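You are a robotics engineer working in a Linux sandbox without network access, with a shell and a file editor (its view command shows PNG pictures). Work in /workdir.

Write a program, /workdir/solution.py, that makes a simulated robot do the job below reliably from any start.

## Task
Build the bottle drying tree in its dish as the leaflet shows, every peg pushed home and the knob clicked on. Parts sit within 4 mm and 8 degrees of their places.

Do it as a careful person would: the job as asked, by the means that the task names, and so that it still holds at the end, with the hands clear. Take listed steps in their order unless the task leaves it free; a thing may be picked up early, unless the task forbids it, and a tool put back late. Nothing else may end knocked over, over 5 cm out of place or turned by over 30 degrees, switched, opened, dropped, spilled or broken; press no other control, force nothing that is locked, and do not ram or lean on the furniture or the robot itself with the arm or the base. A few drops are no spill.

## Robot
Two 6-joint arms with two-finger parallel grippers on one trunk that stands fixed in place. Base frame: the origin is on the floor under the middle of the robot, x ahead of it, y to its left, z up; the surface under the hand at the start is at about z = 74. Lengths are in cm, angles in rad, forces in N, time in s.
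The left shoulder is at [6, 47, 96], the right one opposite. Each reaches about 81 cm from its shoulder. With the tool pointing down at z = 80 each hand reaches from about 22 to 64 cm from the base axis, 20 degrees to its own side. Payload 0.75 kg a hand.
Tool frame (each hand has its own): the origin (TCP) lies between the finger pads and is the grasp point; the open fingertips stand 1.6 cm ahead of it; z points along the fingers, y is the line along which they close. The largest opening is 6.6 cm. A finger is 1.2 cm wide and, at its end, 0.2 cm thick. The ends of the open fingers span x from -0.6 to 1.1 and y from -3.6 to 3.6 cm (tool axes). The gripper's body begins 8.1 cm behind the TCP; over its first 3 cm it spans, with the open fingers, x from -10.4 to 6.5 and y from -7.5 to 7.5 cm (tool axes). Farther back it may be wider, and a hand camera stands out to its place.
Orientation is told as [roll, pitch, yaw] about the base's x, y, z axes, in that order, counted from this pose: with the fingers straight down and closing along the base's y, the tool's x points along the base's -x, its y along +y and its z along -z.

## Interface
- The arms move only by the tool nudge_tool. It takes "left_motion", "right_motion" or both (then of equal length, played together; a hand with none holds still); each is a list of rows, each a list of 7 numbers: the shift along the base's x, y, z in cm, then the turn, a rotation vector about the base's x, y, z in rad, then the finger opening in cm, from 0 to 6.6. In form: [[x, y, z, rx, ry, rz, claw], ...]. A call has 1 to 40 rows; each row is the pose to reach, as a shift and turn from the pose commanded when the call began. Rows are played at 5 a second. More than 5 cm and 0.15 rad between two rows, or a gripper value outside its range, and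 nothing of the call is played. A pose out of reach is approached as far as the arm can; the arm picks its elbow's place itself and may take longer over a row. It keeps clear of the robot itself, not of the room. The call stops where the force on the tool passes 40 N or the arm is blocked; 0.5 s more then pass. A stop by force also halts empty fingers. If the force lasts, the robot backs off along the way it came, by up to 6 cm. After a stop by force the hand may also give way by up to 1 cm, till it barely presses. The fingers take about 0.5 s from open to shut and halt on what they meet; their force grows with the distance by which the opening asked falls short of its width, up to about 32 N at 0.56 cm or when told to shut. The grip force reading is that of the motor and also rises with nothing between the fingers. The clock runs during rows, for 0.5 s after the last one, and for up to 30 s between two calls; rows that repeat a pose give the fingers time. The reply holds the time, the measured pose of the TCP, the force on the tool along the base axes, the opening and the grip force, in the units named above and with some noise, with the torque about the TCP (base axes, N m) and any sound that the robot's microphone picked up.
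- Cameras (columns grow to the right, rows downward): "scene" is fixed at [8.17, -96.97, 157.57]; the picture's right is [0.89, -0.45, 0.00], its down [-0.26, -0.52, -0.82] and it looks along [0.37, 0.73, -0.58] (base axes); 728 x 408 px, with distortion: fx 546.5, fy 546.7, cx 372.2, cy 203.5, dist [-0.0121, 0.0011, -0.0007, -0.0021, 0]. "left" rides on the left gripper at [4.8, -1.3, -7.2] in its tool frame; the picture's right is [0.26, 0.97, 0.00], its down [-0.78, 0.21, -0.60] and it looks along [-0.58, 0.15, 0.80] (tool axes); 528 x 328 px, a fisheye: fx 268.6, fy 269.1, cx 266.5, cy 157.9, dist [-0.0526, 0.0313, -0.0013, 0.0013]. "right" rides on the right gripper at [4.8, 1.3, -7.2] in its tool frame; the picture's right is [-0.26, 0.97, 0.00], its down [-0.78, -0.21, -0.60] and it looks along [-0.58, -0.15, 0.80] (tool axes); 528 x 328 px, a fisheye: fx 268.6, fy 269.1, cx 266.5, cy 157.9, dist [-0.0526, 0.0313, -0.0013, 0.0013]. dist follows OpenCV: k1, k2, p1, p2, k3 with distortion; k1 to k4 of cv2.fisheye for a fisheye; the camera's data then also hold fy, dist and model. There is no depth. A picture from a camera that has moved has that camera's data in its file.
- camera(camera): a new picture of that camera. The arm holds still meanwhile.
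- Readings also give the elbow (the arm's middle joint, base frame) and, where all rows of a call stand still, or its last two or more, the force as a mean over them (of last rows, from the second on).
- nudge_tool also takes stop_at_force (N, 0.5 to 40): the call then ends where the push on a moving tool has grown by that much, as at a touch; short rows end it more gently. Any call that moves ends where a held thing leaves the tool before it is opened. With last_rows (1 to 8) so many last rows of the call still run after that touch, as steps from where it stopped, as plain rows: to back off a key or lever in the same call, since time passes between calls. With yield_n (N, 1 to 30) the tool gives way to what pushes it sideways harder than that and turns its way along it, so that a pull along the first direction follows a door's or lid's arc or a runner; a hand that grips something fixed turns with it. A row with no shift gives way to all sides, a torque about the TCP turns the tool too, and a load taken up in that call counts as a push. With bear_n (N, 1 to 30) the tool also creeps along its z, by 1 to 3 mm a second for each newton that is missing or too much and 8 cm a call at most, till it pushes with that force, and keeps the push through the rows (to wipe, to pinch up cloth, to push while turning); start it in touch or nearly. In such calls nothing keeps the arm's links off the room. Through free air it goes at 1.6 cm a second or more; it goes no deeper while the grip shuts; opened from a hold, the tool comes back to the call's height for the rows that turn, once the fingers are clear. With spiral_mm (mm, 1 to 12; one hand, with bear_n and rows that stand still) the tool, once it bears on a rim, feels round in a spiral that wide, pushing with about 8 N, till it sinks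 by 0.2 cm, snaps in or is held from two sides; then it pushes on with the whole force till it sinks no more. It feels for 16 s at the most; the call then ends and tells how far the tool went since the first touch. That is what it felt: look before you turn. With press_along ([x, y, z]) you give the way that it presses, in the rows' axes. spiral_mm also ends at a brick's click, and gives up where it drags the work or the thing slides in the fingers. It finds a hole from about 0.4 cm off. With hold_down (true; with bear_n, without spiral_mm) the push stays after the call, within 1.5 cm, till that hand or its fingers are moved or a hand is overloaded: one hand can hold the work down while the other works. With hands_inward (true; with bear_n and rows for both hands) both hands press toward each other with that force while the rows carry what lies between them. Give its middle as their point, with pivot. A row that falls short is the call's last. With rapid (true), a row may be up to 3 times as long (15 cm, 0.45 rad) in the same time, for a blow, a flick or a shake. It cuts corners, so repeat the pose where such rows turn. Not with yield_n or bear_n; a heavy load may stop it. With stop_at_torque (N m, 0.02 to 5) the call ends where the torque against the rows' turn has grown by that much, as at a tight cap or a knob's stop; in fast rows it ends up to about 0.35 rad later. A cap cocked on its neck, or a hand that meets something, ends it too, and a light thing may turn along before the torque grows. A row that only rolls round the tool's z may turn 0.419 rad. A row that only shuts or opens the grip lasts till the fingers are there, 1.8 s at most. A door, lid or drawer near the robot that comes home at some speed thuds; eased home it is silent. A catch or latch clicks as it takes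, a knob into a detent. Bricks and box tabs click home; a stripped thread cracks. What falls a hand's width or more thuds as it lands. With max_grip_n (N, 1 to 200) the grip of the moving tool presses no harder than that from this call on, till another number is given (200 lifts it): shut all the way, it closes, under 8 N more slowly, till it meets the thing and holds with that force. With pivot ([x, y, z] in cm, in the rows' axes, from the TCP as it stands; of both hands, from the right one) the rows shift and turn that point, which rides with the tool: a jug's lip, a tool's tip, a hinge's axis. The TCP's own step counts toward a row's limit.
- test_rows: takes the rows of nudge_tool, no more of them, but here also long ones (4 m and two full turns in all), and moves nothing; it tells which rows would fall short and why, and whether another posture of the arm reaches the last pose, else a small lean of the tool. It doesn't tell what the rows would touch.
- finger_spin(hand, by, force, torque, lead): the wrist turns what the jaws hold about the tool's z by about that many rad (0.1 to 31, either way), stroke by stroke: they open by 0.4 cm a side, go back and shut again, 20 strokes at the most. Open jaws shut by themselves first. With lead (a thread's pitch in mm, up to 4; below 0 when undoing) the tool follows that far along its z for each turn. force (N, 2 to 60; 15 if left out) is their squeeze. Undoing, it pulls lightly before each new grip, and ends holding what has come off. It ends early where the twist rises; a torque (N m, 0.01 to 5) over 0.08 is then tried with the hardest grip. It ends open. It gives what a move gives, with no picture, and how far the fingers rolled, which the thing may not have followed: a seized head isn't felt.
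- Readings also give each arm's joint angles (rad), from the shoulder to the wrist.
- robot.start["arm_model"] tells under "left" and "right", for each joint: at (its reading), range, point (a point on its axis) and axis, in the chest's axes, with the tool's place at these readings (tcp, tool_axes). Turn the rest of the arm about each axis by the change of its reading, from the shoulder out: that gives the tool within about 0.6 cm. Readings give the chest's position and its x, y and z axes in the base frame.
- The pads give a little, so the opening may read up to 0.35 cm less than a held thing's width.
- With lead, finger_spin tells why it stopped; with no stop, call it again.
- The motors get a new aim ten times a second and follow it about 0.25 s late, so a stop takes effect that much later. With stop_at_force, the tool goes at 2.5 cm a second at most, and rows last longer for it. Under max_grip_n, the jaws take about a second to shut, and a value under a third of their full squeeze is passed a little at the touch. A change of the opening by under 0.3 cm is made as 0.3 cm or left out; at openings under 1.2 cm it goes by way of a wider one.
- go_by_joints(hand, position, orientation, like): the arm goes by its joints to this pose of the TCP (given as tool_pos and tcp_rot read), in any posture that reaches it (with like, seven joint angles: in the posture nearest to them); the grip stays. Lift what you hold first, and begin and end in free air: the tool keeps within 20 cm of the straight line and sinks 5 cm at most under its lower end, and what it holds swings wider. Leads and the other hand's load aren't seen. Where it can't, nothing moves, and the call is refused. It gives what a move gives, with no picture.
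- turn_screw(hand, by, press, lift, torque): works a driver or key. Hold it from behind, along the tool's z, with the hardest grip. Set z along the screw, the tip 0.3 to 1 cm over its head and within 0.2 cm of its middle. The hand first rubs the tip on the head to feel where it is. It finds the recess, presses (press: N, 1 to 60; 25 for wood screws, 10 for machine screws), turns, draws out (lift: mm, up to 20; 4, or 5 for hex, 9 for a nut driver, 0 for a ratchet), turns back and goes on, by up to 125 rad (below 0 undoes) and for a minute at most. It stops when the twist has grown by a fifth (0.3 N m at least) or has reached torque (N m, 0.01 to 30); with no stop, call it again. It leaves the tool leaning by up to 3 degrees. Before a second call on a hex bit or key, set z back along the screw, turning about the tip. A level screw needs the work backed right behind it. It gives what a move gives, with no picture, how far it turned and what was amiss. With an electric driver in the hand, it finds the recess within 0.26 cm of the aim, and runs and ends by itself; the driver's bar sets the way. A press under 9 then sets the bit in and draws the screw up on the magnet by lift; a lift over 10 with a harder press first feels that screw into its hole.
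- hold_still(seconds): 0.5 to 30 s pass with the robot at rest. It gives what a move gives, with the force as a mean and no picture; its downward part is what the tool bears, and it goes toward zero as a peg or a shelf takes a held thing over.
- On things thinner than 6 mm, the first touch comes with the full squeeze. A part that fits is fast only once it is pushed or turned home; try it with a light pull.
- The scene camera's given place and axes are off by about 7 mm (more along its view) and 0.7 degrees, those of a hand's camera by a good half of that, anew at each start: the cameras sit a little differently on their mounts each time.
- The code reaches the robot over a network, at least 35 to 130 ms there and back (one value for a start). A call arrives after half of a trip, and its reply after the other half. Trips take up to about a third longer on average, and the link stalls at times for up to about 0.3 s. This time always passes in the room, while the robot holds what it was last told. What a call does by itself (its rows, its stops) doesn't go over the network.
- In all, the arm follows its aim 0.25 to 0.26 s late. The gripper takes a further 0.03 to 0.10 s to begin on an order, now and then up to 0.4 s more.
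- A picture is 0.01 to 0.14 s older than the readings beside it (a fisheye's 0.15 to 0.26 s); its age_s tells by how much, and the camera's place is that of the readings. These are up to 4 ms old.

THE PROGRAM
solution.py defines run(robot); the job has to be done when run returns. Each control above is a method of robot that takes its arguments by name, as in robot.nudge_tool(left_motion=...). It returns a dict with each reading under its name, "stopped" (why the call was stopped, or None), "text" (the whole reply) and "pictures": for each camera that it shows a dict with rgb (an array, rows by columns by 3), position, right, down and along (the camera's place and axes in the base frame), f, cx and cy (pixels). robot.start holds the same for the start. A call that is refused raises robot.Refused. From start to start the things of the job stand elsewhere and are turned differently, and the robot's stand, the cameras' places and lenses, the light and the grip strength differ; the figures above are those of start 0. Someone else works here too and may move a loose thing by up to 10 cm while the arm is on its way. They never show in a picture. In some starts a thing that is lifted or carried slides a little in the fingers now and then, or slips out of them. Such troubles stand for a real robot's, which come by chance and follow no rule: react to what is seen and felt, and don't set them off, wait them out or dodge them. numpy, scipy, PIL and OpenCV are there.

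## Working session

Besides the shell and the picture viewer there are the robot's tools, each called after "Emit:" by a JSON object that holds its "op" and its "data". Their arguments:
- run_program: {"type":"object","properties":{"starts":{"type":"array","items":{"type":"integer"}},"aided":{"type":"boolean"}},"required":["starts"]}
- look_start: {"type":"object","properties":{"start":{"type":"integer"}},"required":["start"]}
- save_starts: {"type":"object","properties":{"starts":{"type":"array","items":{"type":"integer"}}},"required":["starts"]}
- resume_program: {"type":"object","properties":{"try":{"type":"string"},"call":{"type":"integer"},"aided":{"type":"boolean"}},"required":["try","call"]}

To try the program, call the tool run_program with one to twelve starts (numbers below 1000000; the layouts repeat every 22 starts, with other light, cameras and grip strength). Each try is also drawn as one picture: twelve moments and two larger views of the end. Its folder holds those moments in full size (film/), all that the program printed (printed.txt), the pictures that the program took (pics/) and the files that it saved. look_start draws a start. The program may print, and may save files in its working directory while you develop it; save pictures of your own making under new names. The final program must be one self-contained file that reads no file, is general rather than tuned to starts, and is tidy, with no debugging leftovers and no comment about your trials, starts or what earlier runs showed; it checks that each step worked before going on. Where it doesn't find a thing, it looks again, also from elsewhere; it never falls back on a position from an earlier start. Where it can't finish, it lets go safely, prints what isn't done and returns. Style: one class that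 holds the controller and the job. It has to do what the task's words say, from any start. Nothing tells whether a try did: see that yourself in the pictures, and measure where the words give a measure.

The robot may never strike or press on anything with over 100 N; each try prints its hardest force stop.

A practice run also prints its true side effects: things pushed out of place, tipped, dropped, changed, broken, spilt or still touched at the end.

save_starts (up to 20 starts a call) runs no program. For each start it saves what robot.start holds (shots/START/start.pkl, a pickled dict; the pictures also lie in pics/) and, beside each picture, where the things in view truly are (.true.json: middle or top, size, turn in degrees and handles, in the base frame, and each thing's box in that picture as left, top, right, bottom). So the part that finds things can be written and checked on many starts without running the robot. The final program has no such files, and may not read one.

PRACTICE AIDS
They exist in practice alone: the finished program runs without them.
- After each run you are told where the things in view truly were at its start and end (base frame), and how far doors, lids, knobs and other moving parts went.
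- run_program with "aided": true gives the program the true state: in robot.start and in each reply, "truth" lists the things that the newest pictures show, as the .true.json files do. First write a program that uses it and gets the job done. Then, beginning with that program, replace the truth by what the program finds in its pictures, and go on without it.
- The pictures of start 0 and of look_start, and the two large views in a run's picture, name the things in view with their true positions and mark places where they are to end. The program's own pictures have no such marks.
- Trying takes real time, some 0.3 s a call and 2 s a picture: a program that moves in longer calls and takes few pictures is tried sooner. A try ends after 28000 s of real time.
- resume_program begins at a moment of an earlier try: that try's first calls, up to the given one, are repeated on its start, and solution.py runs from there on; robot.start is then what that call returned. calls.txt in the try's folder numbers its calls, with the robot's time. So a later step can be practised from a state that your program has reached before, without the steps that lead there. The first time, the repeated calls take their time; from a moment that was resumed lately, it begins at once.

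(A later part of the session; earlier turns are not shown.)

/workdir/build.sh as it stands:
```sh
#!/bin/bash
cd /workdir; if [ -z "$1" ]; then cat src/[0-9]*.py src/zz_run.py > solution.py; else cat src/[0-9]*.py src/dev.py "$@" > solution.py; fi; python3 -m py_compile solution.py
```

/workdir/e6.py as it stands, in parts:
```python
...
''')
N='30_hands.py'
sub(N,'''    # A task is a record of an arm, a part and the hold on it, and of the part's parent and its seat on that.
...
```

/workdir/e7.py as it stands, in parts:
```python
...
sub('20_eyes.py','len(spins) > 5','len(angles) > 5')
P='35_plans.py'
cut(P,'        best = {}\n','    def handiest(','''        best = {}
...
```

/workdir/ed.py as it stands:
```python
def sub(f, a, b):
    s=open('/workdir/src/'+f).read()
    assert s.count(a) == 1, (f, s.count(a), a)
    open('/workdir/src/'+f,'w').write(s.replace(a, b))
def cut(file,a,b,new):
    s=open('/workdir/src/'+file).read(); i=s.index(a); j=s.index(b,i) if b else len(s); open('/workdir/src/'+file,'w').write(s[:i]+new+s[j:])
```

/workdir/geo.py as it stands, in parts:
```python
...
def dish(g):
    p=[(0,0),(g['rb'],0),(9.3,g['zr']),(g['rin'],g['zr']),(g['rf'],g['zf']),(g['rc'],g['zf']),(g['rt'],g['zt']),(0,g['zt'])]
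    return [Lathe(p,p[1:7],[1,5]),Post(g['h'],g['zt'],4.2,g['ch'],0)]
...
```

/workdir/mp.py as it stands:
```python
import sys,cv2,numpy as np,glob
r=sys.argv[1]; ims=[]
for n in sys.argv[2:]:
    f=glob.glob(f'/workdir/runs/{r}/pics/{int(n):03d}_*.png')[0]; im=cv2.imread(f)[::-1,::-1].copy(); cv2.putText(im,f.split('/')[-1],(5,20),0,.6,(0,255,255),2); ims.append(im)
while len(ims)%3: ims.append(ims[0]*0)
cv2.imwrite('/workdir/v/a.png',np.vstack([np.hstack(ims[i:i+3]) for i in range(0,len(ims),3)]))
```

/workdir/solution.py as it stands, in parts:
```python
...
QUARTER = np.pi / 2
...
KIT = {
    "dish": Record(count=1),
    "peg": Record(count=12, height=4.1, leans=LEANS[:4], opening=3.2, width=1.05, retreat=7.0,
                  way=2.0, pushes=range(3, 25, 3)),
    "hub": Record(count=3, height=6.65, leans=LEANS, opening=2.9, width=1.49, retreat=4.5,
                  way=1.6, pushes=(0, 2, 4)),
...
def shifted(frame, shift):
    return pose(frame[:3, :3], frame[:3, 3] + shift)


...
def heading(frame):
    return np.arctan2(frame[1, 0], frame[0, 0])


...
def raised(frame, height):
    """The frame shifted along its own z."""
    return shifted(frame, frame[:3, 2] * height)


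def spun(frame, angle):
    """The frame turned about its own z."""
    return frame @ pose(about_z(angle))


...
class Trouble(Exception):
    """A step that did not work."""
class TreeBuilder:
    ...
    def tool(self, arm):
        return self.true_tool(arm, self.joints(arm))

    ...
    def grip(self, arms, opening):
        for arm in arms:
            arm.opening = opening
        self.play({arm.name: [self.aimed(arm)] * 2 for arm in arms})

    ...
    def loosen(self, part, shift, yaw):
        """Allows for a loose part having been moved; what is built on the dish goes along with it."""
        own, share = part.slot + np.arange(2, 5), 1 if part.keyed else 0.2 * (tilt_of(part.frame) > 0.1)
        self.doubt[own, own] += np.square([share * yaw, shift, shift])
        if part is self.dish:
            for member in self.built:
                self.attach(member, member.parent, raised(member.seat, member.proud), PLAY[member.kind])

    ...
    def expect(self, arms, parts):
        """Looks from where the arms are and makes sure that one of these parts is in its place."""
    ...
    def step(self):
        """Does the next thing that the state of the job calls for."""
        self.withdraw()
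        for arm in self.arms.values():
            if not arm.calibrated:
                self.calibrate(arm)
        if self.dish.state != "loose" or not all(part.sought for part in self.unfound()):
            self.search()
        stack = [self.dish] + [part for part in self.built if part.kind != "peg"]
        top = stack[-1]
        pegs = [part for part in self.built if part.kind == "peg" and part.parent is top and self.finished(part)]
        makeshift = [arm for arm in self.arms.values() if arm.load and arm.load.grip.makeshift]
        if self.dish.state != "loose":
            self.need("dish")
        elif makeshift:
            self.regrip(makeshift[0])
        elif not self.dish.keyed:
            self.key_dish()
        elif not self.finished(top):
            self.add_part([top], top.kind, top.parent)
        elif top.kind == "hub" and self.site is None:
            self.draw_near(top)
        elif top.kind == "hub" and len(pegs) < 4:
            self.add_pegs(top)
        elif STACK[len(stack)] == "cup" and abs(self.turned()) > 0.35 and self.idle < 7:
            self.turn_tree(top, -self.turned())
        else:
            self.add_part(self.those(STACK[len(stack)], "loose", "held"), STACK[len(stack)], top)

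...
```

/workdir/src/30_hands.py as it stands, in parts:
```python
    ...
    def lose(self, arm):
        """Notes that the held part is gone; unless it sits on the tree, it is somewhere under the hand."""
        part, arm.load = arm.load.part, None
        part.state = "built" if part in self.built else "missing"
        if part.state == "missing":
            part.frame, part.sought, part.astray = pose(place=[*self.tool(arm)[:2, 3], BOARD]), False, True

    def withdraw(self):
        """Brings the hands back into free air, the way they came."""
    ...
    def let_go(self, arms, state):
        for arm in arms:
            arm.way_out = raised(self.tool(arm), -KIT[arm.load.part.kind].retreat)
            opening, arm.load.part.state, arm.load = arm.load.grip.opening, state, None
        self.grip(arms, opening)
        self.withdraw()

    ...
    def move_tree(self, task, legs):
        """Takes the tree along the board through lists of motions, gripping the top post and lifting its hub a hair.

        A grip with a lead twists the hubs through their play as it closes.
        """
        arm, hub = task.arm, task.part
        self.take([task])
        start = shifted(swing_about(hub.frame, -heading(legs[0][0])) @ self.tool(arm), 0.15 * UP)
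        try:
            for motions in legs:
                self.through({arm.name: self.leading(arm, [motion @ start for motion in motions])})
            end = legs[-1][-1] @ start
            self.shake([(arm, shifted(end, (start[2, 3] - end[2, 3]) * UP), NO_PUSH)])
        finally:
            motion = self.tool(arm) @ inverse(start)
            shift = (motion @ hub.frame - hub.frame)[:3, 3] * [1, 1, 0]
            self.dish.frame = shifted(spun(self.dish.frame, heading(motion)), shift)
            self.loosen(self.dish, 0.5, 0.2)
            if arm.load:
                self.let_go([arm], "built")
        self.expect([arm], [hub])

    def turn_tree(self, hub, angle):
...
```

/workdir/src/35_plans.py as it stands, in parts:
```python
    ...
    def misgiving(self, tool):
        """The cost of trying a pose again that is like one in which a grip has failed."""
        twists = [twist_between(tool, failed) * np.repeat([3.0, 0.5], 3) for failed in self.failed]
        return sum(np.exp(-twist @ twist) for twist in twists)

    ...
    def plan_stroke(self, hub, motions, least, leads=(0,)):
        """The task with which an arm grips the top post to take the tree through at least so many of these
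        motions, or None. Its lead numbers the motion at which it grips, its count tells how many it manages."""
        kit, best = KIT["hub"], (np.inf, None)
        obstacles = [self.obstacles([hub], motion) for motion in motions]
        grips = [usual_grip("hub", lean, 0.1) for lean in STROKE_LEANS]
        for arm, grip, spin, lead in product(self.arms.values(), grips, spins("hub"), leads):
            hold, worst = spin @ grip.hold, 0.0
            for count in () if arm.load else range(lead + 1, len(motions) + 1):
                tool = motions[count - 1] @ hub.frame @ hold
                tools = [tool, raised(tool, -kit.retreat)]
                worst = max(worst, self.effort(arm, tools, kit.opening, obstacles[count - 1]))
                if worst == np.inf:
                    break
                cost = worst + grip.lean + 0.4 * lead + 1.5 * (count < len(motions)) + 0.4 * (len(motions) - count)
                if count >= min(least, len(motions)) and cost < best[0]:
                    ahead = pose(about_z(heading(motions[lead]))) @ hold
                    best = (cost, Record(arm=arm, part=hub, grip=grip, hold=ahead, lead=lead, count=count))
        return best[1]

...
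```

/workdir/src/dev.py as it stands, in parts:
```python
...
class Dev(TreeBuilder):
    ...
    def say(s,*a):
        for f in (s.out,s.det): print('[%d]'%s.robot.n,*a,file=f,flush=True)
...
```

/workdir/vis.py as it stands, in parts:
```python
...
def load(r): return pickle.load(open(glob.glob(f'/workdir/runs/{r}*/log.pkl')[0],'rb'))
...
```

View /workdir/v/end0.png

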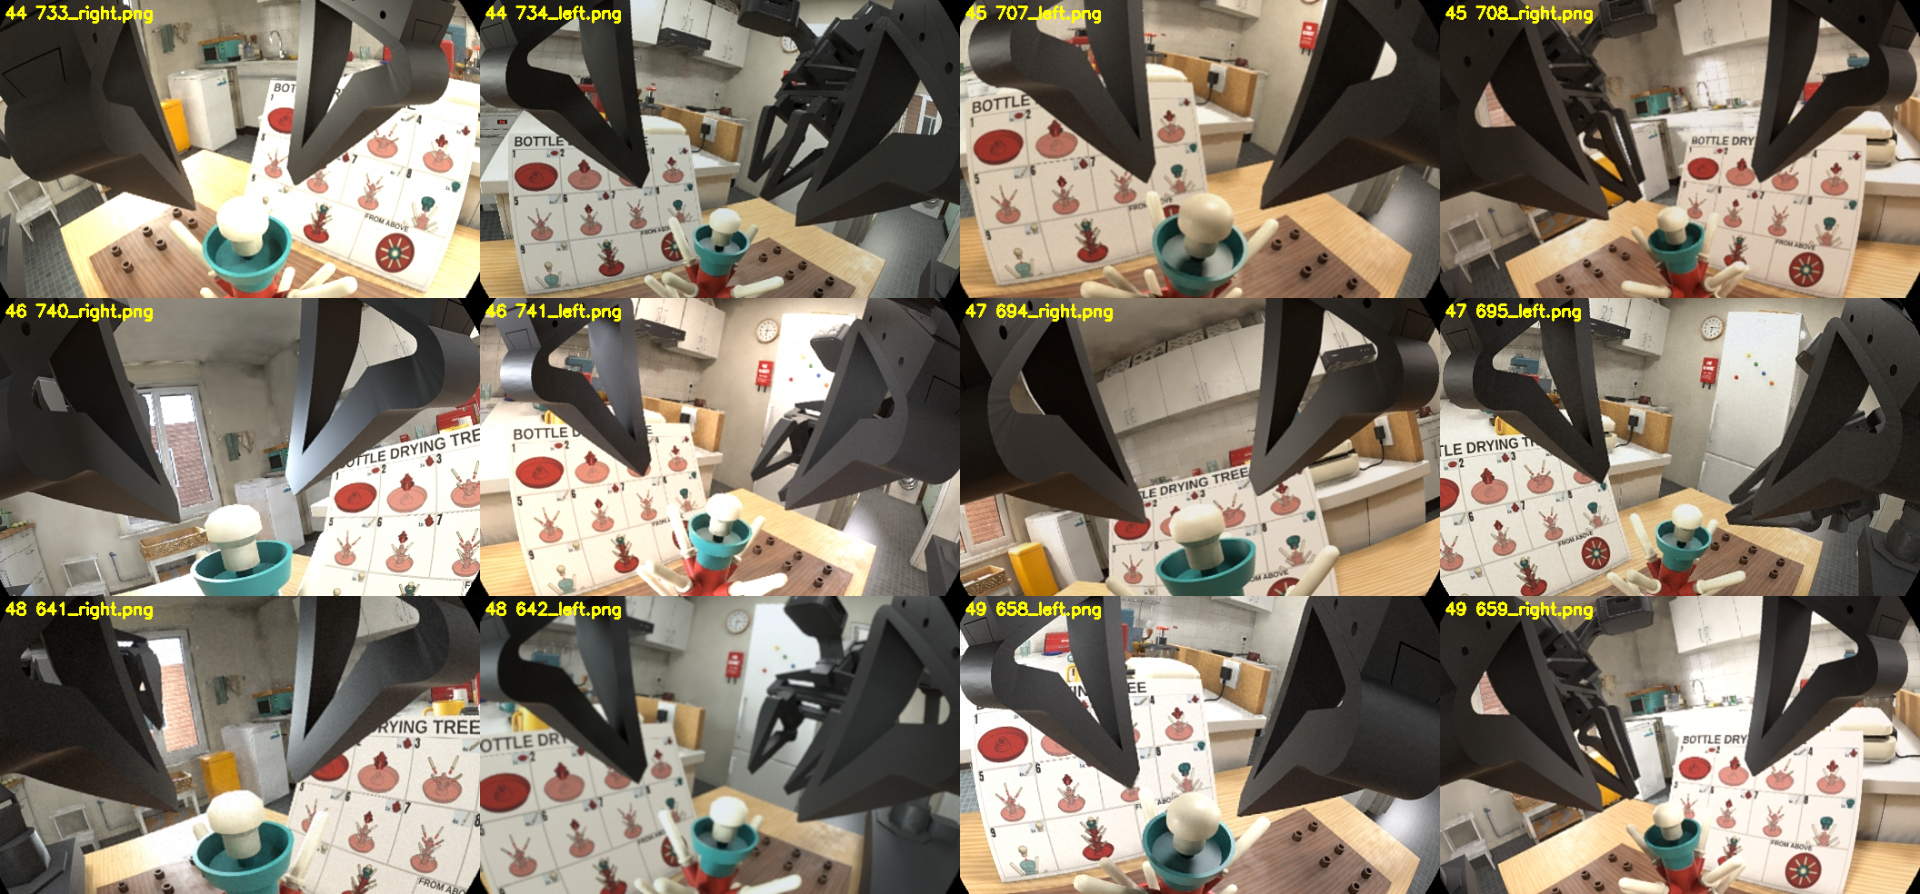

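View /workdir/v/end1.png

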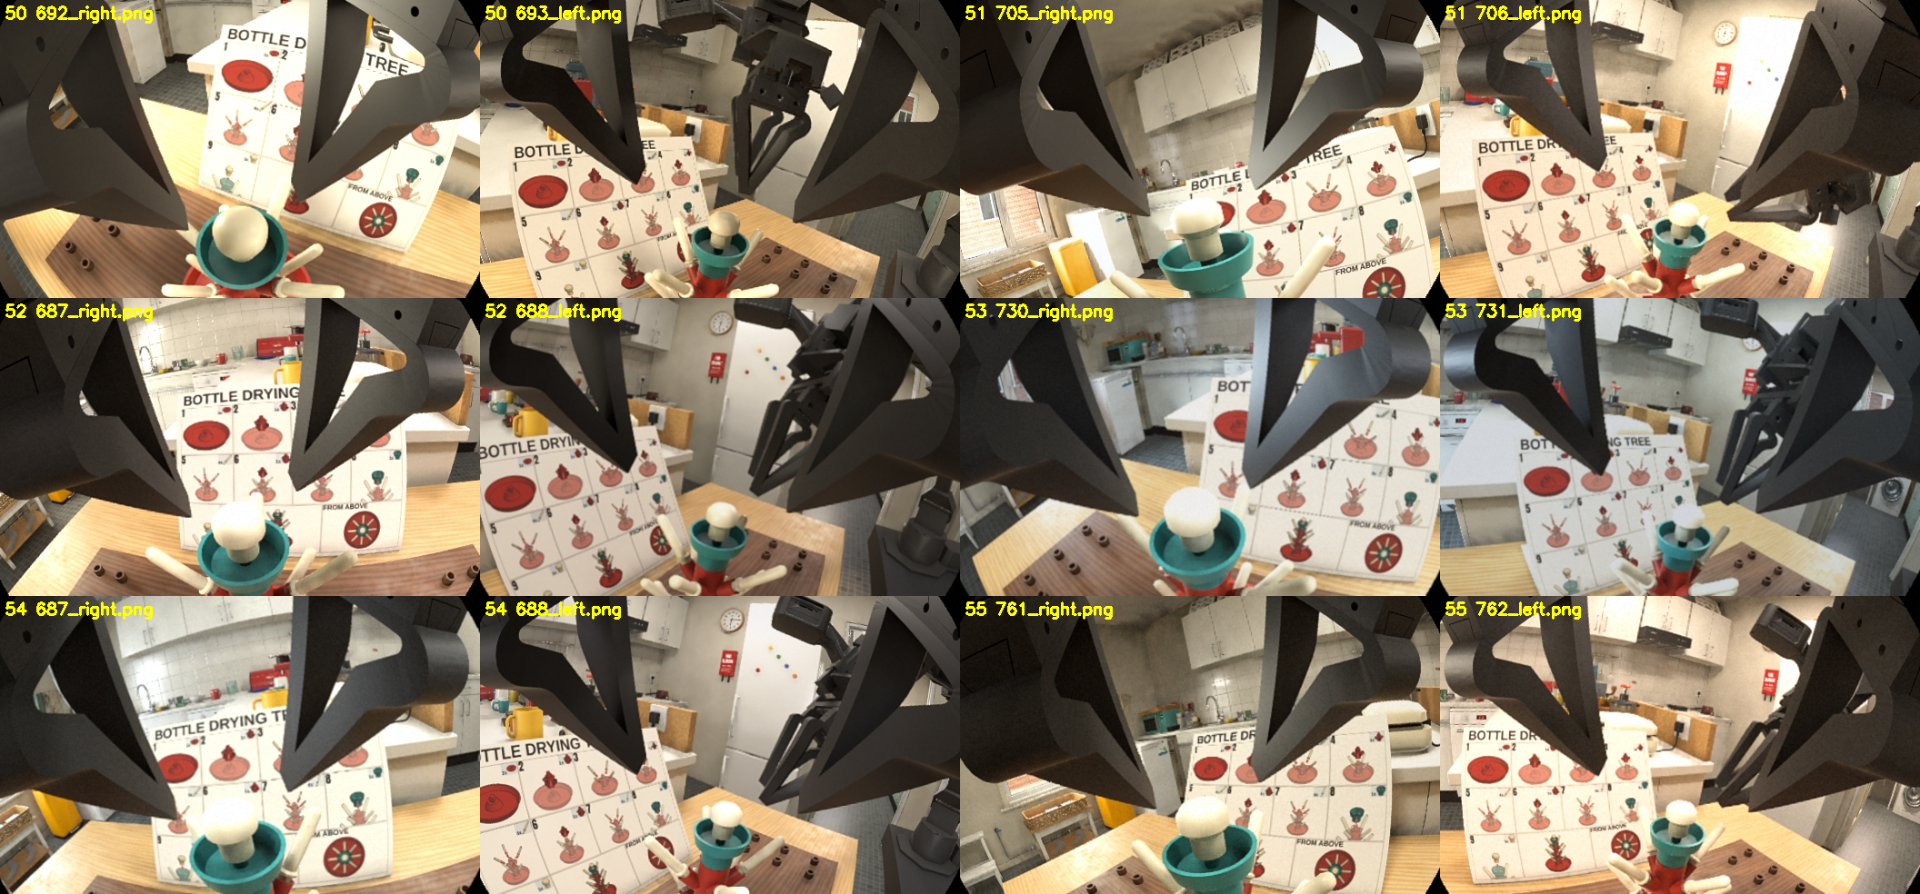

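```bash
cd /workdir && python3 mp.py 044_start54 557 560 572 575 578 588 591 598 602 && grep -n "go_by" runs/044_start5[0-5]/calls.txt | cut -c1-80; head -c 1500 runs/044_start54/pics/578_right.json
```

```text
runs/044_start50/calls.txt:1:1 1.1 s go_by_joints
runs/044_start50/calls.txt:2:2 2.1 s go_by_joints
runs/044_start51/calls.txt:1:1 1.0 s go_by_joints
runs/044_start51/calls.txt:2:2 2.1 s go_by_joints
runs/044_start52/calls.txt:1:1 1.0 s go_by_joints
runs/044_start52/calls.txt:2:2 1.9 s go_by_joints
runs/044_start53/calls.txt:1:1 1.0 s go_by_joints
runs/044_start53/calls.txt:2:2 2.0 s go_by_joints
runs/044_start54/calls.txt:1:1 1.0 s go_by_joints
runs/044_start54/calls.txt:2:2 1.9 s go_by_joints
runs/044_start54/calls.txt:528:528 950.9 s go_by_joints
runs/044_start54/calls.txt:551:551 997.8 s go_by_joints
runs/044_start55/calls.txt:1:1 1.0 s go_by_joints
runs/044_start55/calls.txt:2:2 2.0 s go_by_joints
{"position": [45.24, -12.19, 101.98], "right": [-0.9601, 0.2756, 0.0479], "down": [0.1652, 0.4201, 0.8923], "along": [0.2258, 0.8646, -0.4489], "f": 268.6, "cx": 266.5, "cy": 157.9, "fy": 269.1, "dist": [-0.0526, 0.0313, -0.0013, 0.0013], "model": "fisheye", "age_s": 0.204}
```

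View /workdir/v/a.png

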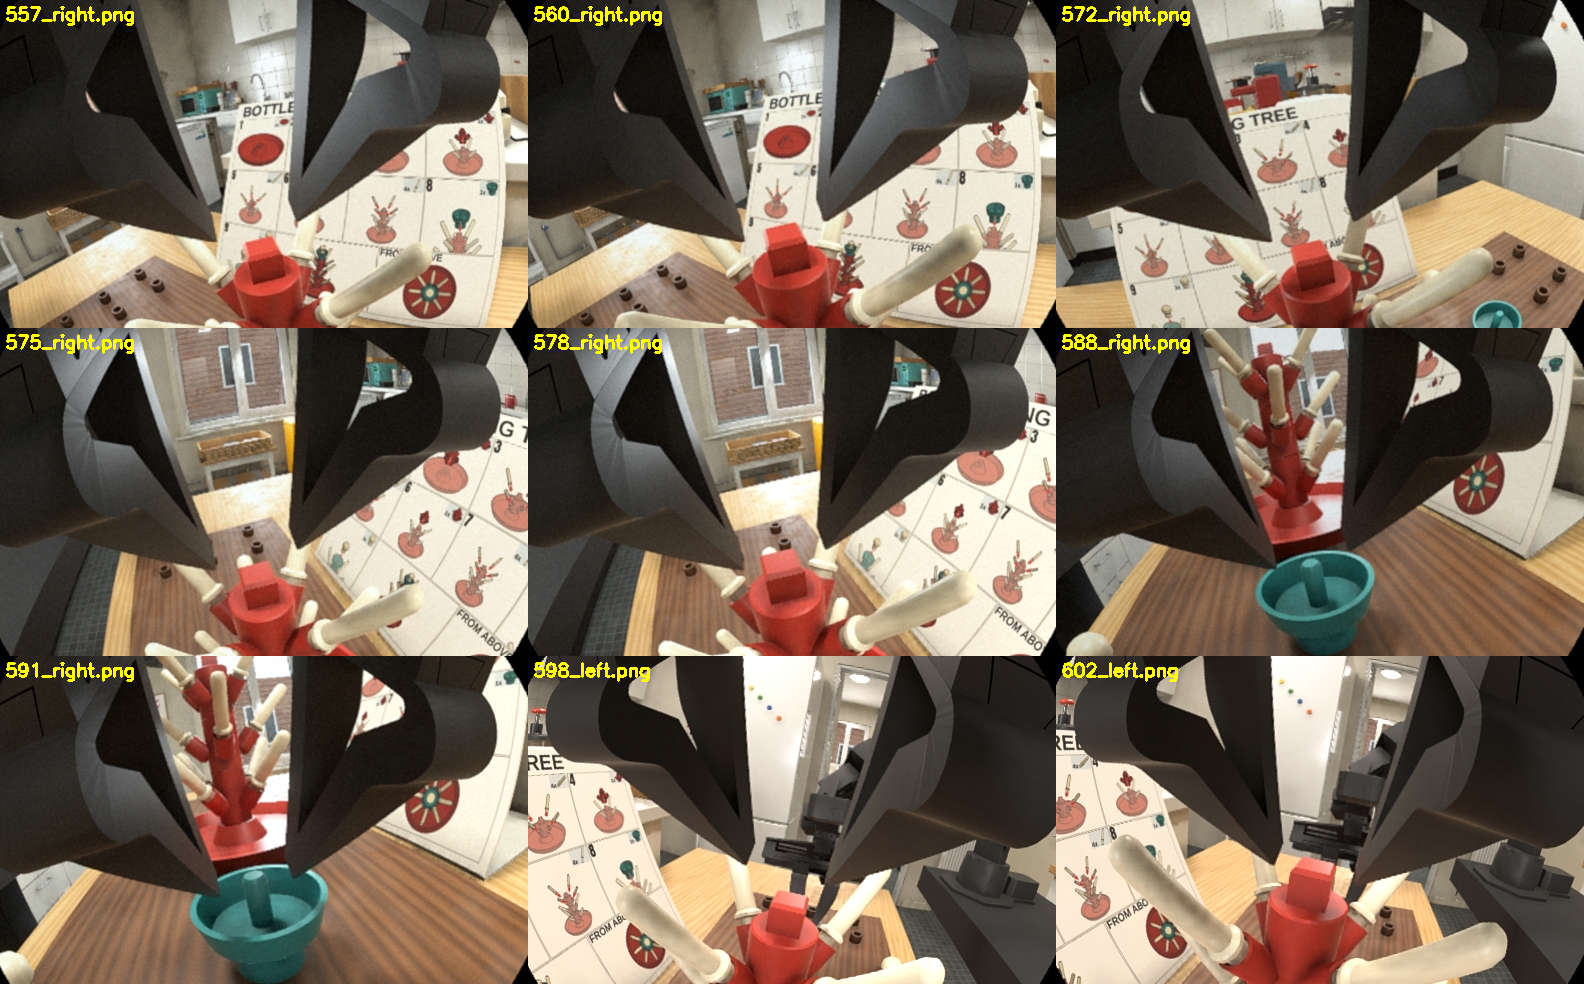

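```bash
cd /workdir && python3 - <<'E'
import json,numpy as np,glob
M={'left':np.array([[.26,.97,0],[-.78,.21,-.6],[-.58,.15,.8]]).T,'right':np.array([[-.26,.97,0],[-.78,-.21,-.6],[-.58,-.15,.8]]).T}
for n in (174,177,188,240,244,251,325,329,340,343,346,357,492,495,508,557,560,572,575,578,598,602,613):
    f=glob.glob(f'runs/044_start54/pics/{n:03d}_*.json')[0]; j=json.load(open(f)); h=f.split('_')[-1][:-5]
    R=np.array([j['right'],j['down'],j['along']]).T@M[h].T
    print(n,h,'y heading %.0f'%np.degrees(np.arctan2(R[1,1],R[0,1])),'lean %.2f'%np.arccos(-R[2,2]),j['position'])
E
cat rp.py; grep -h -B3 -A3 "LOST hub" runs/*/dev.txt | cut -c1-200 | head -60
```

```text
174 right y heading 139 lean 0.66 [38.85, -9.9, 91.53]
177 right y heading 139 lean 0.66 [39.67, -9.24, 89.97]
188 right y heading 73 lean 0.70 [37.12, 2.39, 91.43]
240 right y heading 128 lean 0.55 [21.4, 4.08, 90.43]
244 right y heading 127 lean 0.54 [22.19, 4.49, 88.66]
251 right y heading 119 lean 0.53 [40.14, -5.38, 99.68]
325 right y heading 120 lean 0.68 [36.69, -6.15, 96.95]
329 right y heading 120 lean 0.68 [37.67, -5.91, 95.28]
340 right y heading -160 lean 0.59 [50.28, -13.71, 96.2]
343 right y heading 108 lean 0.39 [39.25, -4.43, 99.81]
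346 right y heading 108 lean 0.39 [39.97, -4.29, 97.88]
357 right y heading 139 lean 0.35 [41.0, -8.5, 99.34]
492 right y heading 90 lean 0.56 [37.79, -1.65, 103.98]
495 right y heading 90 lean 0.56 [38.73, -1.78, 102.2]
508 right y heading 141 lean 0.50 [40.29, -9.38, 103.25]
557 right y heading 139 lean 0.67 [38.73, -10.43, 102.04]
560 right y heading 139 lean 0.66 [39.6, -9.81, 100.72]
572 right y heading 86 lean 0.70 [36.8, -0.82, 102.01]
575 right y heading 177 lean 0.46 [45.03, -13.07, 103.5]
578 right y heading 177 lean 0.46 [45.24, -12.19, 101.98]
598 left y heading 2 lean 0.75 [46.21, 7.48, 101.32]
602 left y heading 2 lean 0.74 [45.77, 6.31, 99.47]
613 right y heading 170 lean 1.46 [40.1, 4.84, 107.58]
"""offline replay helper: st(run,n) -> Dev state without robot; pic(run,n) -> camera reply"""
import pickle,sys,numpy as np,os,cv2,time
import solution as S
sys.modules['__main__'].__dict__.update({k:v for k,v in S.__dict__.items() if not k.startswith('__')})
class R0: 
    n=0; truth=None
    class Refused(Exception): pass
def st(run,n):
    s=S.Dev.__new__(S.Dev); s.robot=R0(); s.robot.n,d=pickle.load(open(f'/workdir/runs/{run}/st/{n}.pkl','rb')); s.__dict__.update(d); [vars(s).setdefault(k,0) for k in("lag","barred","idle")]; vars(s).setdefault('failed',[]); [vars(a).setdefault('shades',[S.BOARD_SHADE]) for a in s.arms.values()]; [vars(p).setdefault("collar",0.) for p in s.parts]
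    s.out=open('/dev/null','w'); s.det=sys.stdout; s.t0=time.time(); os.makedirs('/workdir/ov',exist_ok=True); return s
_L={}
def pic(run,n):
    if run not in _L: _L[run]={m:o for m,c,k,o in pickle.load(open(f'/workdir/runs/{run}/log.pkl','rb'))}
    return _L[run][n]
def use(s,run,n):
    o=pic(run,n); s.robot.n=n; s.robot.truth=o.get('truth'); s.robot.camera=lambda camera:o
    if 'left_tool_pos' in o: s.reading=o
    return s.arms[list(o['pictures'])[0]]
[42] search: unfound [] dish0(57 -1) hub13(62 17) hub14(62 -19) hub15(50 20) cup16(52 -19) knob17(73 7)
[52] assemble@51 l hub13 c0.6 t=88
[54]   !! stopped in row 5 (left hand): the held thing left the tool; the commanded pose is now the measured one None
[55]   LOST hub13 (59 11 90)
[55] TROUBLE a part slipped out of the fingers step/add_part/assemble/line_up/travel/through/perform
[59] search: unfound [] dish0(57 -1) hub13(61 15) hub14(62 -19) hub15(50 20) cup16(52 -19) knob17(73 7)
[69] assemble@68 l hub13 c0.6 t=118
--
[319]   leave -0.01 -0.03
[323]   seat peg9(0.01 0.01 0.00) peg4(0.00 -0.01 0.26) 
[334]   !! stopped in row 23 (right hand): the held thing left the tool; the commanded pose is now the measured one None
[335]   LOST hub14 (54 -2 91)
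[335] TROUBLE a part slipped out of the fingers step/add_pegs/turn_tree/move_tree/through/perform
[353] move@335 r lean 0.6 by 60 turned -35 (54.4 -3.2) T(0.1 -0.4 -0.1)y-0 true yaws -96 -5 -50
[362]   got r hub14 off (0.21 -0.10 0.24) (0 -0 0) w 1.48
[363]   !! stopped in row 18 (right hand): the held thing left the tool; the commanded pose is now the measured one None
[364]   LOST hub14 (54 -3 92)
[364] TROUBLE a part slipped out of the fingers step/add_pegs/turn_tree/move_tree/through/perform
[375]   got r hub14 off (0.33 0.01 0.29) (0 0 -0) w 1.48
[376]   !! stopped in row 15 (right hand): the held thing left the tool; the commanded pose is now the measured one None
[377]   LOST hub14 (54 -2 92)
[377] TROUBLE a part slipped out of the fingers step/add_pegs/turn_tree/move_tree/through/perform
[396] TROUBLE the hub is not where it was step/add_pegs/turn_tree/move_tree/expect
[396] END t=724 real 1305 {'hub': 1, 'peg': 6, 'cup': 1, 'knob': 1} pegs 12 proud max 33.70 z(78.5 81.1 86.5) true yaws -59 31 -12 dish moved 3.9 31
--
[67] search: unfound [] dish0(42 2) hub13(26 -4) hub14(46 21) hub15(26 -16) cup16(39 -17) knob17(27 8)
[67]  state loose (48.0 -22.5 76.1) tilt 94 [('(46.9 -19.3 75.8)', 93)]
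[67] TROUBLE no relay f
[79]   LOST hub13 (26 -4 91)
[79] DROP hub h 5.8
[93]   gone hub13 glimpsed (22 -6)
[123] search: unfound ['hub13'] dish0(42 2) hub14(46 21) hub15(26 -16) cup16(39 -17) knob17(28 8)
--
[106] DROP peg h 1.1
[111] search: unfound [] dish0(43 -3) hub13(47 -21) hub14(36 16) hub15(47 14) cup16(24 -4) knob17(25 7)
[111]  state loose (40.6 -28.1 75.0) tilt 0 []
[123]   LOST hub14 (36 16 92)
[123] DROP hub h 6.1
[128] search: unfound [] dish0(43 -3) hub13(47 -21) hub14(33 13) hub15(47 14) cup16(24 -4) knob17(25 7)
[128]  state loose (33.3 13.4 76.5) tilt 63 [('(31.1 10.1 78.0)', 65)]
--
[262]  state loose (41.7 -24.6 75.3) tilt 90 [('(42.4 -28.6 75.8)', 93)]
[262] TROUBLE no relay f
[274]   !! None thud
[274]   LOST hub13 (47 -21 92)
[274] DROP hub h 6.8
[281] search: unfound [] dish0(42 -3) hub13(46 -18) hub14(36 10) hub15(47 14) knob17(28 11)
[281]  state loose (45.6 -18.0 76.6) tilt 64 [('(42.2 -16.6 78.0)', 65)]
--
[168]  state loose (49.0 13.8 76.0) tilt 93 [('(52.6 15.4 75.8)', 93)]
[168] TROUBLE no relay f
[180]   !! None thud
[180]   LOST hub14 (57 -32 91)
[180] DROP hub h 6.6
[205] search: unfound [] dish0(52 -11) hub13(56 7) hub14(59 -34) hub15(47 5) cup16(34 -13) knob17(36 -43)
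[205]  state loose (58.8 -34.1 76.6) tilt 64 [('(61.2 -36.2 78.0)', 65)]
--
[358] search: unfound ['peg3'] dish0(52 -11) hub13(56 7) hub14(38 -5) hub15(47 5) knob17(36 -43)
[358]  state loose (50.3 12.0 75.7) tilt 84 [('(53.4 14.0 75.8)', 93), ('(55.5 17.8 76.4)', 79)]
[358] TROUBLE no relay f
```

```bash
cd /workdir && python3 - <<'E'
from ed import sub
sub('30_hands.py','''        A grip with a lead twists the hubs through their play as it closes.
''','''        A grip with a lead twists the hubs through their play as it closes. If the post leaves the fingers, the tree
        may have stayed up to half a quarter turn behind them.
''')
sub('30_hands.py','''            shift = (motion @ hub.frame - hub.frame)[:3, 3] * [1, 1, 0]
            self.dish.frame = shifted(spun(self.dish.frame, heading(motion)), shift)
            self.loosen(self.dish, 0.5, 0.2)
            if arm.load:
                self.let_go([arm], "built")
        self.expect([arm], [hub])
''','''            angle, shift = heading(motion), (motion @ hub.frame - hub.frame)[:3, 3] * [1, 1, 0]
            if not arm.load:
                self.failed.append(hub.frame @ task.hold)
                angle -= np.clip(angle, -QUARTER / 2, QUARTER / 2) / 2
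            self.dish.frame = shifted(spun(self.dish.frame, angle), shift)
            self.loosen(self.dish, 0.5, 0.2)
            if arm.load:
                self.let_go([arm], "built")
            else:
                arm.way_out = raised(self.tool(arm), -KIT["hub"].retreat)
                self.withdraw()
            self.expect([arm], [hub])
''')
sub('35_plans.py','''            hold, worst = spin @ grip.hold, 0.0
''','''            hold, worst = spin @ grip.hold, 0.0
            start = grip.lean + 0.4 * lead + self.misgiving(motions[lead] @ hub.frame @ hold)
''')
sub('35_plans.py','''cost = worst + grip.lean + 0.4 * lead + 1.5''','''cost = start + worst + 1.5''')
E
cat > x10.py <<'E'
exec(open('/workdir/x2.py').read())
MAXREAL=1900
class Dev(Dev):
    strokes=0; cam=None
    def move_tree(s,t,M):
        if abs(heading(M[0][-1]))>.5:
            s.strokes+=1
            if s.strokes in(1,4): s.cam=t.arm
        try: super().move_tree(t,M)
        finally: s.cam=None
    def play(s,paths,**o):
        a=s.cam
        if a is None or not a.load or len(paths.get(a.name,()))<12: return super().play(paths,**o)
        P=paths[a.name]; s.cam=None; k=int(s.rng.integers(1,max(2,len(P)-12))); m=int(s.rng.choice([2,14]))
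        super().play({a.name:P[:k]}); a.opening=3.4; super().play({a.name:[P[k-1]]*3+P[k:k+m]}); s.say('CAM',k,m,len(P))
        s.lose(a); raise Trouble('forced stroke slip')
E
./build.sh x10.py; sed -i 's/and len(pegs) < 4:/and len(pegs) < 4 and len(stack) == 2:/' solution.py; python3 -m py_compile solution.py; python3 -c "import solution" && echo ok
```

```text
ok
```

Emit:
{"op": "run_program", "data": {"starts": [1,6,10,19], "aided": true}}

```text
start 1: the program ran to its end; ended at 1703 s after 1032 calls; force stops 0; side effects: none; picture: runs/045_start1/film.png
truly, at the start (base frame, cm): bottle tree dish middle [52.2, 9.9, 77.1], turned -91.0 degrees; bottle tree hub middle [55.6, 26.6, 78.5], turned -174.0 degrees; bottle peg middle [41.8, 38.6, 79.1], turned -91.0 degrees; bottle peg middle [50.3, 38.4, 79.1], turned -91.0 degrees; bottle peg middle [58.8, 38.2, 79.1], turned -91.0 degrees; bottle peg middle [41.9, 44.6, 79.1], turned -91.0 degrees; bottle tree hub middle [56.3, -7.7, 78.5], turned -91.0 degrees; bottle peg middle [50.4, 44.4, 79.1], turned -91.0 degrees; bottle peg middle [58.9, 44.2, 79.1], turned -91.0 degrees; bottle peg middle [40.5, -18.4, 79.1], turned -91.0 degrees; bottle peg middle [49.0, -18.6, 79.1], turned -91.0 degrees; bottle tree hub middle [36.4, 15.2, 78.5], turned -70.0 degrees; bottle peg middle [57.5, -18.7, 79.1], turned -91.0 degrees; bottle peg middle [40.4, -24.4, 79.1], turned -91.0 degrees; bottle peg middle [48.9, -24.6, 79.1], turned -91.0 degrees; bottle peg middle [57.4, -24.7, 79.1], turned -91.0 degrees
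truly, at the end (base frame, cm): bottle tree dish middle [49.3, 7.5, 77.1], turned -88.0 degrees; bottle tree hub middle [49.3, 7.5, 81.1], turned 91.0 degrees; bottle peg middle [41.8, 38.6, 79.1], turned -91.0 degrees; bottle peg middle [49.2, 12.2, 82.6], turned 113.0 degrees; bottle peg middle [58.8, 38.2, 79.1], turned -91.0 degrees; bottle peg middle [53.9, 7.6, 82.6], turned -53.0 degrees; bottle tree hub middle [49.2, 7.5, 91.9], turned 179.0 degrees; bottle peg middle [50.4, 44.4, 79.1], turned -91.0 degrees; bottle peg middle [58.9, 44.2, 79.1], turned -91.0 degrees; bottle peg middle [49.4, 2.9, 82.6], turned 24.0 degrees; bottle peg middle [49.1, -18.6, 79.1], turned -91.0 degrees; bottle tree hub middle [49.2, 7.5, 86.5], turned 134.0 degrees; bottle peg middle [57.5, -18.7, 79.1], turned -91.0 degrees; bottle peg middle [44.6, 7.5, 82.6], turned 129.0 degrees; bottle peg middle [48.9, -24.6, 79.1], turned -91.0 degrees; bottle peg middle [57.4, -24.7, 79.1], turned -91.0 degrees

start 6: the program ran to its end; ended at 839 s after 476 calls; force stops 0; side effects: none; picture: runs/045_start6/film.png
truly, at the start (base frame, cm): bottle tree dish middle [42.7, -12.4, 77.1], turned -90.0 degrees; bottle tree hub middle [42.2, 8.7, 78.5], turned -17.0 degrees; bottle peg middle [31.7, 16.1, 79.1], turned -90.0 degrees; bottle peg middle [40.2, 16.1, 79.1], turned -90.0 degrees; bottle peg middle [48.7, 16.1, 79.1], turned -90.0 degrees; bottle peg middle [31.7, 22.1, 79.1], turned -90.0 degrees; bottle tree hub middle [38.6, -32.7, 78.5], turned -82.0 degrees; bottle peg middle [40.2, 22.1, 79.1], turned -90.0 degrees; bottle peg middle [48.7, 22.1, 79.1], turned -90.0 degrees; bottle peg middle [31.6, -40.9, 79.1], turned -90.0 degrees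; bottle peg middle [40.1, -40.9, 79.1], turned -90.0 degrees; bottle tree hub middle [26.1, -3.9, 78.5], turned 36.0 degrees; bottle peg middle [48.6, -40.9, 79.1], turned -90.0 degrees; bottle peg middle [31.6, -46.9, 79.1], turned -90.0 degrees; bottle peg middle [40.1, -46.9, 79.1], turned -90.0 degrees; bottle peg middle [48.6, -46.9, 79.1], turned -90.0 degrees
truly, at the end (base frame, cm): bottle tree dish middle [42.2, -10.5, 77.1], turned -93.0 degrees; bottle tree hub middle [42.2, -10.5, 81.1], turned -2.0 degrees; bottle peg middle [31.7, 16.1, 79.1], turned -90.0 degrees; bottle peg middle [40.2, 16.1, 79.1], turned -90.0 degrees; bottle peg middle [48.7, 16.1, 79.1], turned -90.0 degrees; bottle peg middle [37.5, -10.3, 82.6], turned -25.0 degrees; bottle tree hub middle [42.2, -10.5, 91.9], turned -179.0 degrees; bottle peg middle [42.3, -5.8, 82.6], turned 141.0 degrees; bottle peg middle [48.7, 22.1, 79.1], turned -90.0 degrees; bottle peg middle [31.6, -40.9, 79.1], turned -90.0 degrees; bottle peg middle [42.1, -15.1, 82.6], turned -39.0 degrees; bottle tree hub middle [42.2, -10.5, 86.5], turned 135.0 degrees; bottle peg middle [48.6, -40.9, 79.1], turned -90.0 degrees; bottle peg middle [31.6, -46.9, 79.1], turned -90.0 degrees; bottle peg middle [40.1, -46.9, 79.1], turned -90.0 degrees; bottle peg middle [46.8, -10.6, 82.6], turned 124.0 degrees
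Traceback (most recent call last):
  File "solution.py", line 2342, in run
    try: job(s)
         ~~~^^^
  File "solution.py", line 2339, in job
    def job(s): s.build()
                ~~~~~~~^^
  File "solution.py", line 2183, in build
    self.attempt(self.step)
    ~~~~~~~~~~~~^^^^^^^^^^^
  File "solution.py", line 2239, in attempt
    try: f(*a)
         ~^^^^
  File "<string>", line 21, in step
  File "solution.py", line 2237, in step
    super().step()
    ~~~~~~~~~~~~^^
  File "solution.py", line 2159, in step
    elif STACK[len(stack)] == "cup" and abs(self.turned()) > 0.35 and self.idle < 7:
         ~~~~~^^^^^^^^^^^^
IndexError: tuple index out of range

start 10: the program ran to its end; ended at 525 s after 300 calls; force stops 0; side effects: tree hub2 on the floor; picture: runs/045_start10/film.png
truly, at the start (base frame, cm): bottle tree dish middle [47.9, -3.5, 77.1], turned -89.0 degrees; bottle tree hub middle [51.6, 17.2, 78.5], turned -84.0 degrees; bottle peg middle [36.6, 24.9, 79.1], turned -89.0 degrees; bottle peg middle [45.1, 25.0, 79.1], turned -89.0 degrees; bottle peg middle [53.6, 25.1, 79.1], turned -89.0 degrees; bottle peg middle [36.6, 30.9, 79.1], turned -89.0 degrees; bottle tree hub middle [31.2, -5.1, 78.5], turned -65.0 degrees; bottle peg middle [45.1, 31.0, 79.1], turned -89.0 degrees; bottle peg middle [53.6, 31.1, 79.1], turned -89.0 degrees; bottle peg middle [37.2, -32.1, 79.1], turned -89.0 degrees; bottle peg middle [45.7, -32.0, 79.1], turned -89.0 degrees; bottle tree hub middle [31.0, 8.0, 78.5], turned 169.0 degrees; bottle peg middle [54.2, -31.9, 79.1], turned -89.0 degrees; bottle peg middle [37.2, -38.1, 79.1], turned -89.0 degrees; bottle peg middle [45.7, -38.0, 79.1], turned -89.0 degrees; bottle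 peg middle [54.2, -37.9, 79.1], turned -89.0 degrees
truly, at the end (base frame, cm): bottle tree dish middle [47.3, -3.0, 77.1], turned -168.0 degrees; bottle tree hub middle [47.3, -3.0, 81.1], turned -167.0 degrees; bottle peg middle [36.6, 24.9, 79.1], turned -89.0 degrees; bottle peg middle [45.1, 25.0, 79.1], turned -89.0 degrees; bottle peg middle [53.6, 25.1, 79.1], turned -89.0 degrees; bottle peg middle [46.2, 1.5, 82.6], turned -50.0 degrees; bottle tree hub middle [43.8, 9.6, 4.0], turned -132.0 degrees; bottle peg middle [45.1, 31.0, 79.1], turned -89.0 degrees; bottle peg middle [51.8, -2.0, 82.6], turned 67.0 degrees; bottle peg middle [37.2, -32.1, 79.1], turned -89.0 degrees; bottle peg middle [45.7, -32.0, 79.1], turned -89.0 degrees; bottle tree hub middle [47.3, -3.0, 86.5], turned 149.0 degrees; bottle peg middle [54.2, -31.9, 79.1], turned -89.0 degrees; bottle peg middle [48.4, -7.5, 82.6], turned 126.0 degrees; bottle peg middle [45.7, -38.0, 79.1], turned -89.0 degrees; bottle peg middle [42.8, -4.1, 82.6], turned -140.0 degrees

start 19: the program ran to its end; ended at 843 s after 468 calls; force stops 0; side effects: none; picture: runs/045_start19/film.png
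truly, at the start (base frame, cm): bottle tree dish middle [47.3, 2.6, 77.1], turned 10.0 degrees; bottle tree hub middle [60.5, 22.0, 78.5], turned 141.0 degrees; bottle peg middle [46.0, 32.5, 79.1], turned -90.0 degrees; bottle peg middle [54.5, 32.5, 79.1], turned -90.0 degrees; bottle peg middle [63.0, 32.5, 79.1], turned -90.0 degrees; bottle peg middle [46.0, 38.5, 79.1], turned -90.0 degrees; bottle tree hub middle [61.4, -15.9, 78.5], turned -76.0 degrees; bottle peg middle [54.5, 38.5, 79.1], turned -90.0 degrees; bottle peg middle [63.0, 38.5, 79.1], turned -90.0 degrees; bottle peg middle [46.0, -24.5, 79.1], turned -90.0 degrees; bottle peg middle [54.5, -24.5, 79.1], turned -90.0 degrees; bottle tree hub middle [44.6, 19.7, 78.5], turned 161.0 degrees; bottle peg middle [63.0, -24.5, 79.1], turned -90.0 degrees; bottle peg middle [46.0, -30.5, 79.1], turned -90.0 degrees; bottle peg middle [54.5, -30.5, 79.1], turned -90.0 degrees; bottle peg middle [63.0, -30.5, 79.1], turned -90.0 degrees
truly, at the end (base frame, cm): bottle tree dish middle [45.1, 2.8, 77.1], turned 14.0 degrees; bottle tree hub middle [45.1, 2.8, 86.5], turned 57.0 degrees; bottle peg middle [44.0, 7.3, 82.6], turned 124.0 degrees; bottle peg middle [54.5, 32.5, 79.1], turned -90.0 degrees; bottle peg middle [63.0, 32.5, 79.1], turned -90.0 degrees; bottle peg middle [46.0, 38.5, 79.1], turned -90.0 degrees; bottle tree hub middle [45.1, 2.8, 81.1], turned -77.0 degrees; bottle peg middle [49.6, 3.9, 82.6], turned 37.0 degrees; bottle peg middle [63.0, 38.5, 79.1], turned -90.0 degrees; bottle peg middle [46.2, -1.7, 82.6], turned -23.0 degrees; bottle peg middle [54.5, -24.5, 79.1], turned -90.0 degrees; bottle tree hub middle [45.1, 2.8, 91.9], turned 11.0 degrees; bottle peg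 middle [63.0, -24.5, 79.1], turned -90.0 degrees; bottle peg middle [40.6, 1.7, 82.6], turned -146.0 degrees; bottle peg middle [54.5, -30.5, 79.1], turned -90.0 degrees; bottle peg middle [63.0, -30.5, 79.1], turned -90.0 degrees
Traceback (most recent call last):
  File "solution.py", line 2342, in run
    try: job(s)
         ~~~^^^
  File "solution.py", line 2339, in job
    def job(s): s.build()
                ~~~~~~~^^
  File "solution.py", line 2183, in build
    self.attempt(self.step)
    ~~~~~~~~~~~~^^^^^^^^^^^
  File "solution.py", line 2239, in attempt
    try: f(*a)
         ~^^^^
  File "<string>", line 21, in step
  File "solution.py", line 2237, in step
    super().step()
    ~~~~~~~~~~~~^^
  File "solution.py", line 2159, in step
    elif STACK[len(stack)] == "cup" and abs(self.turned()) > 0.35 and self.idle < 7:
         ~~~~~^^^^^^^^^^^^
IndexError: tuple index out of range
```

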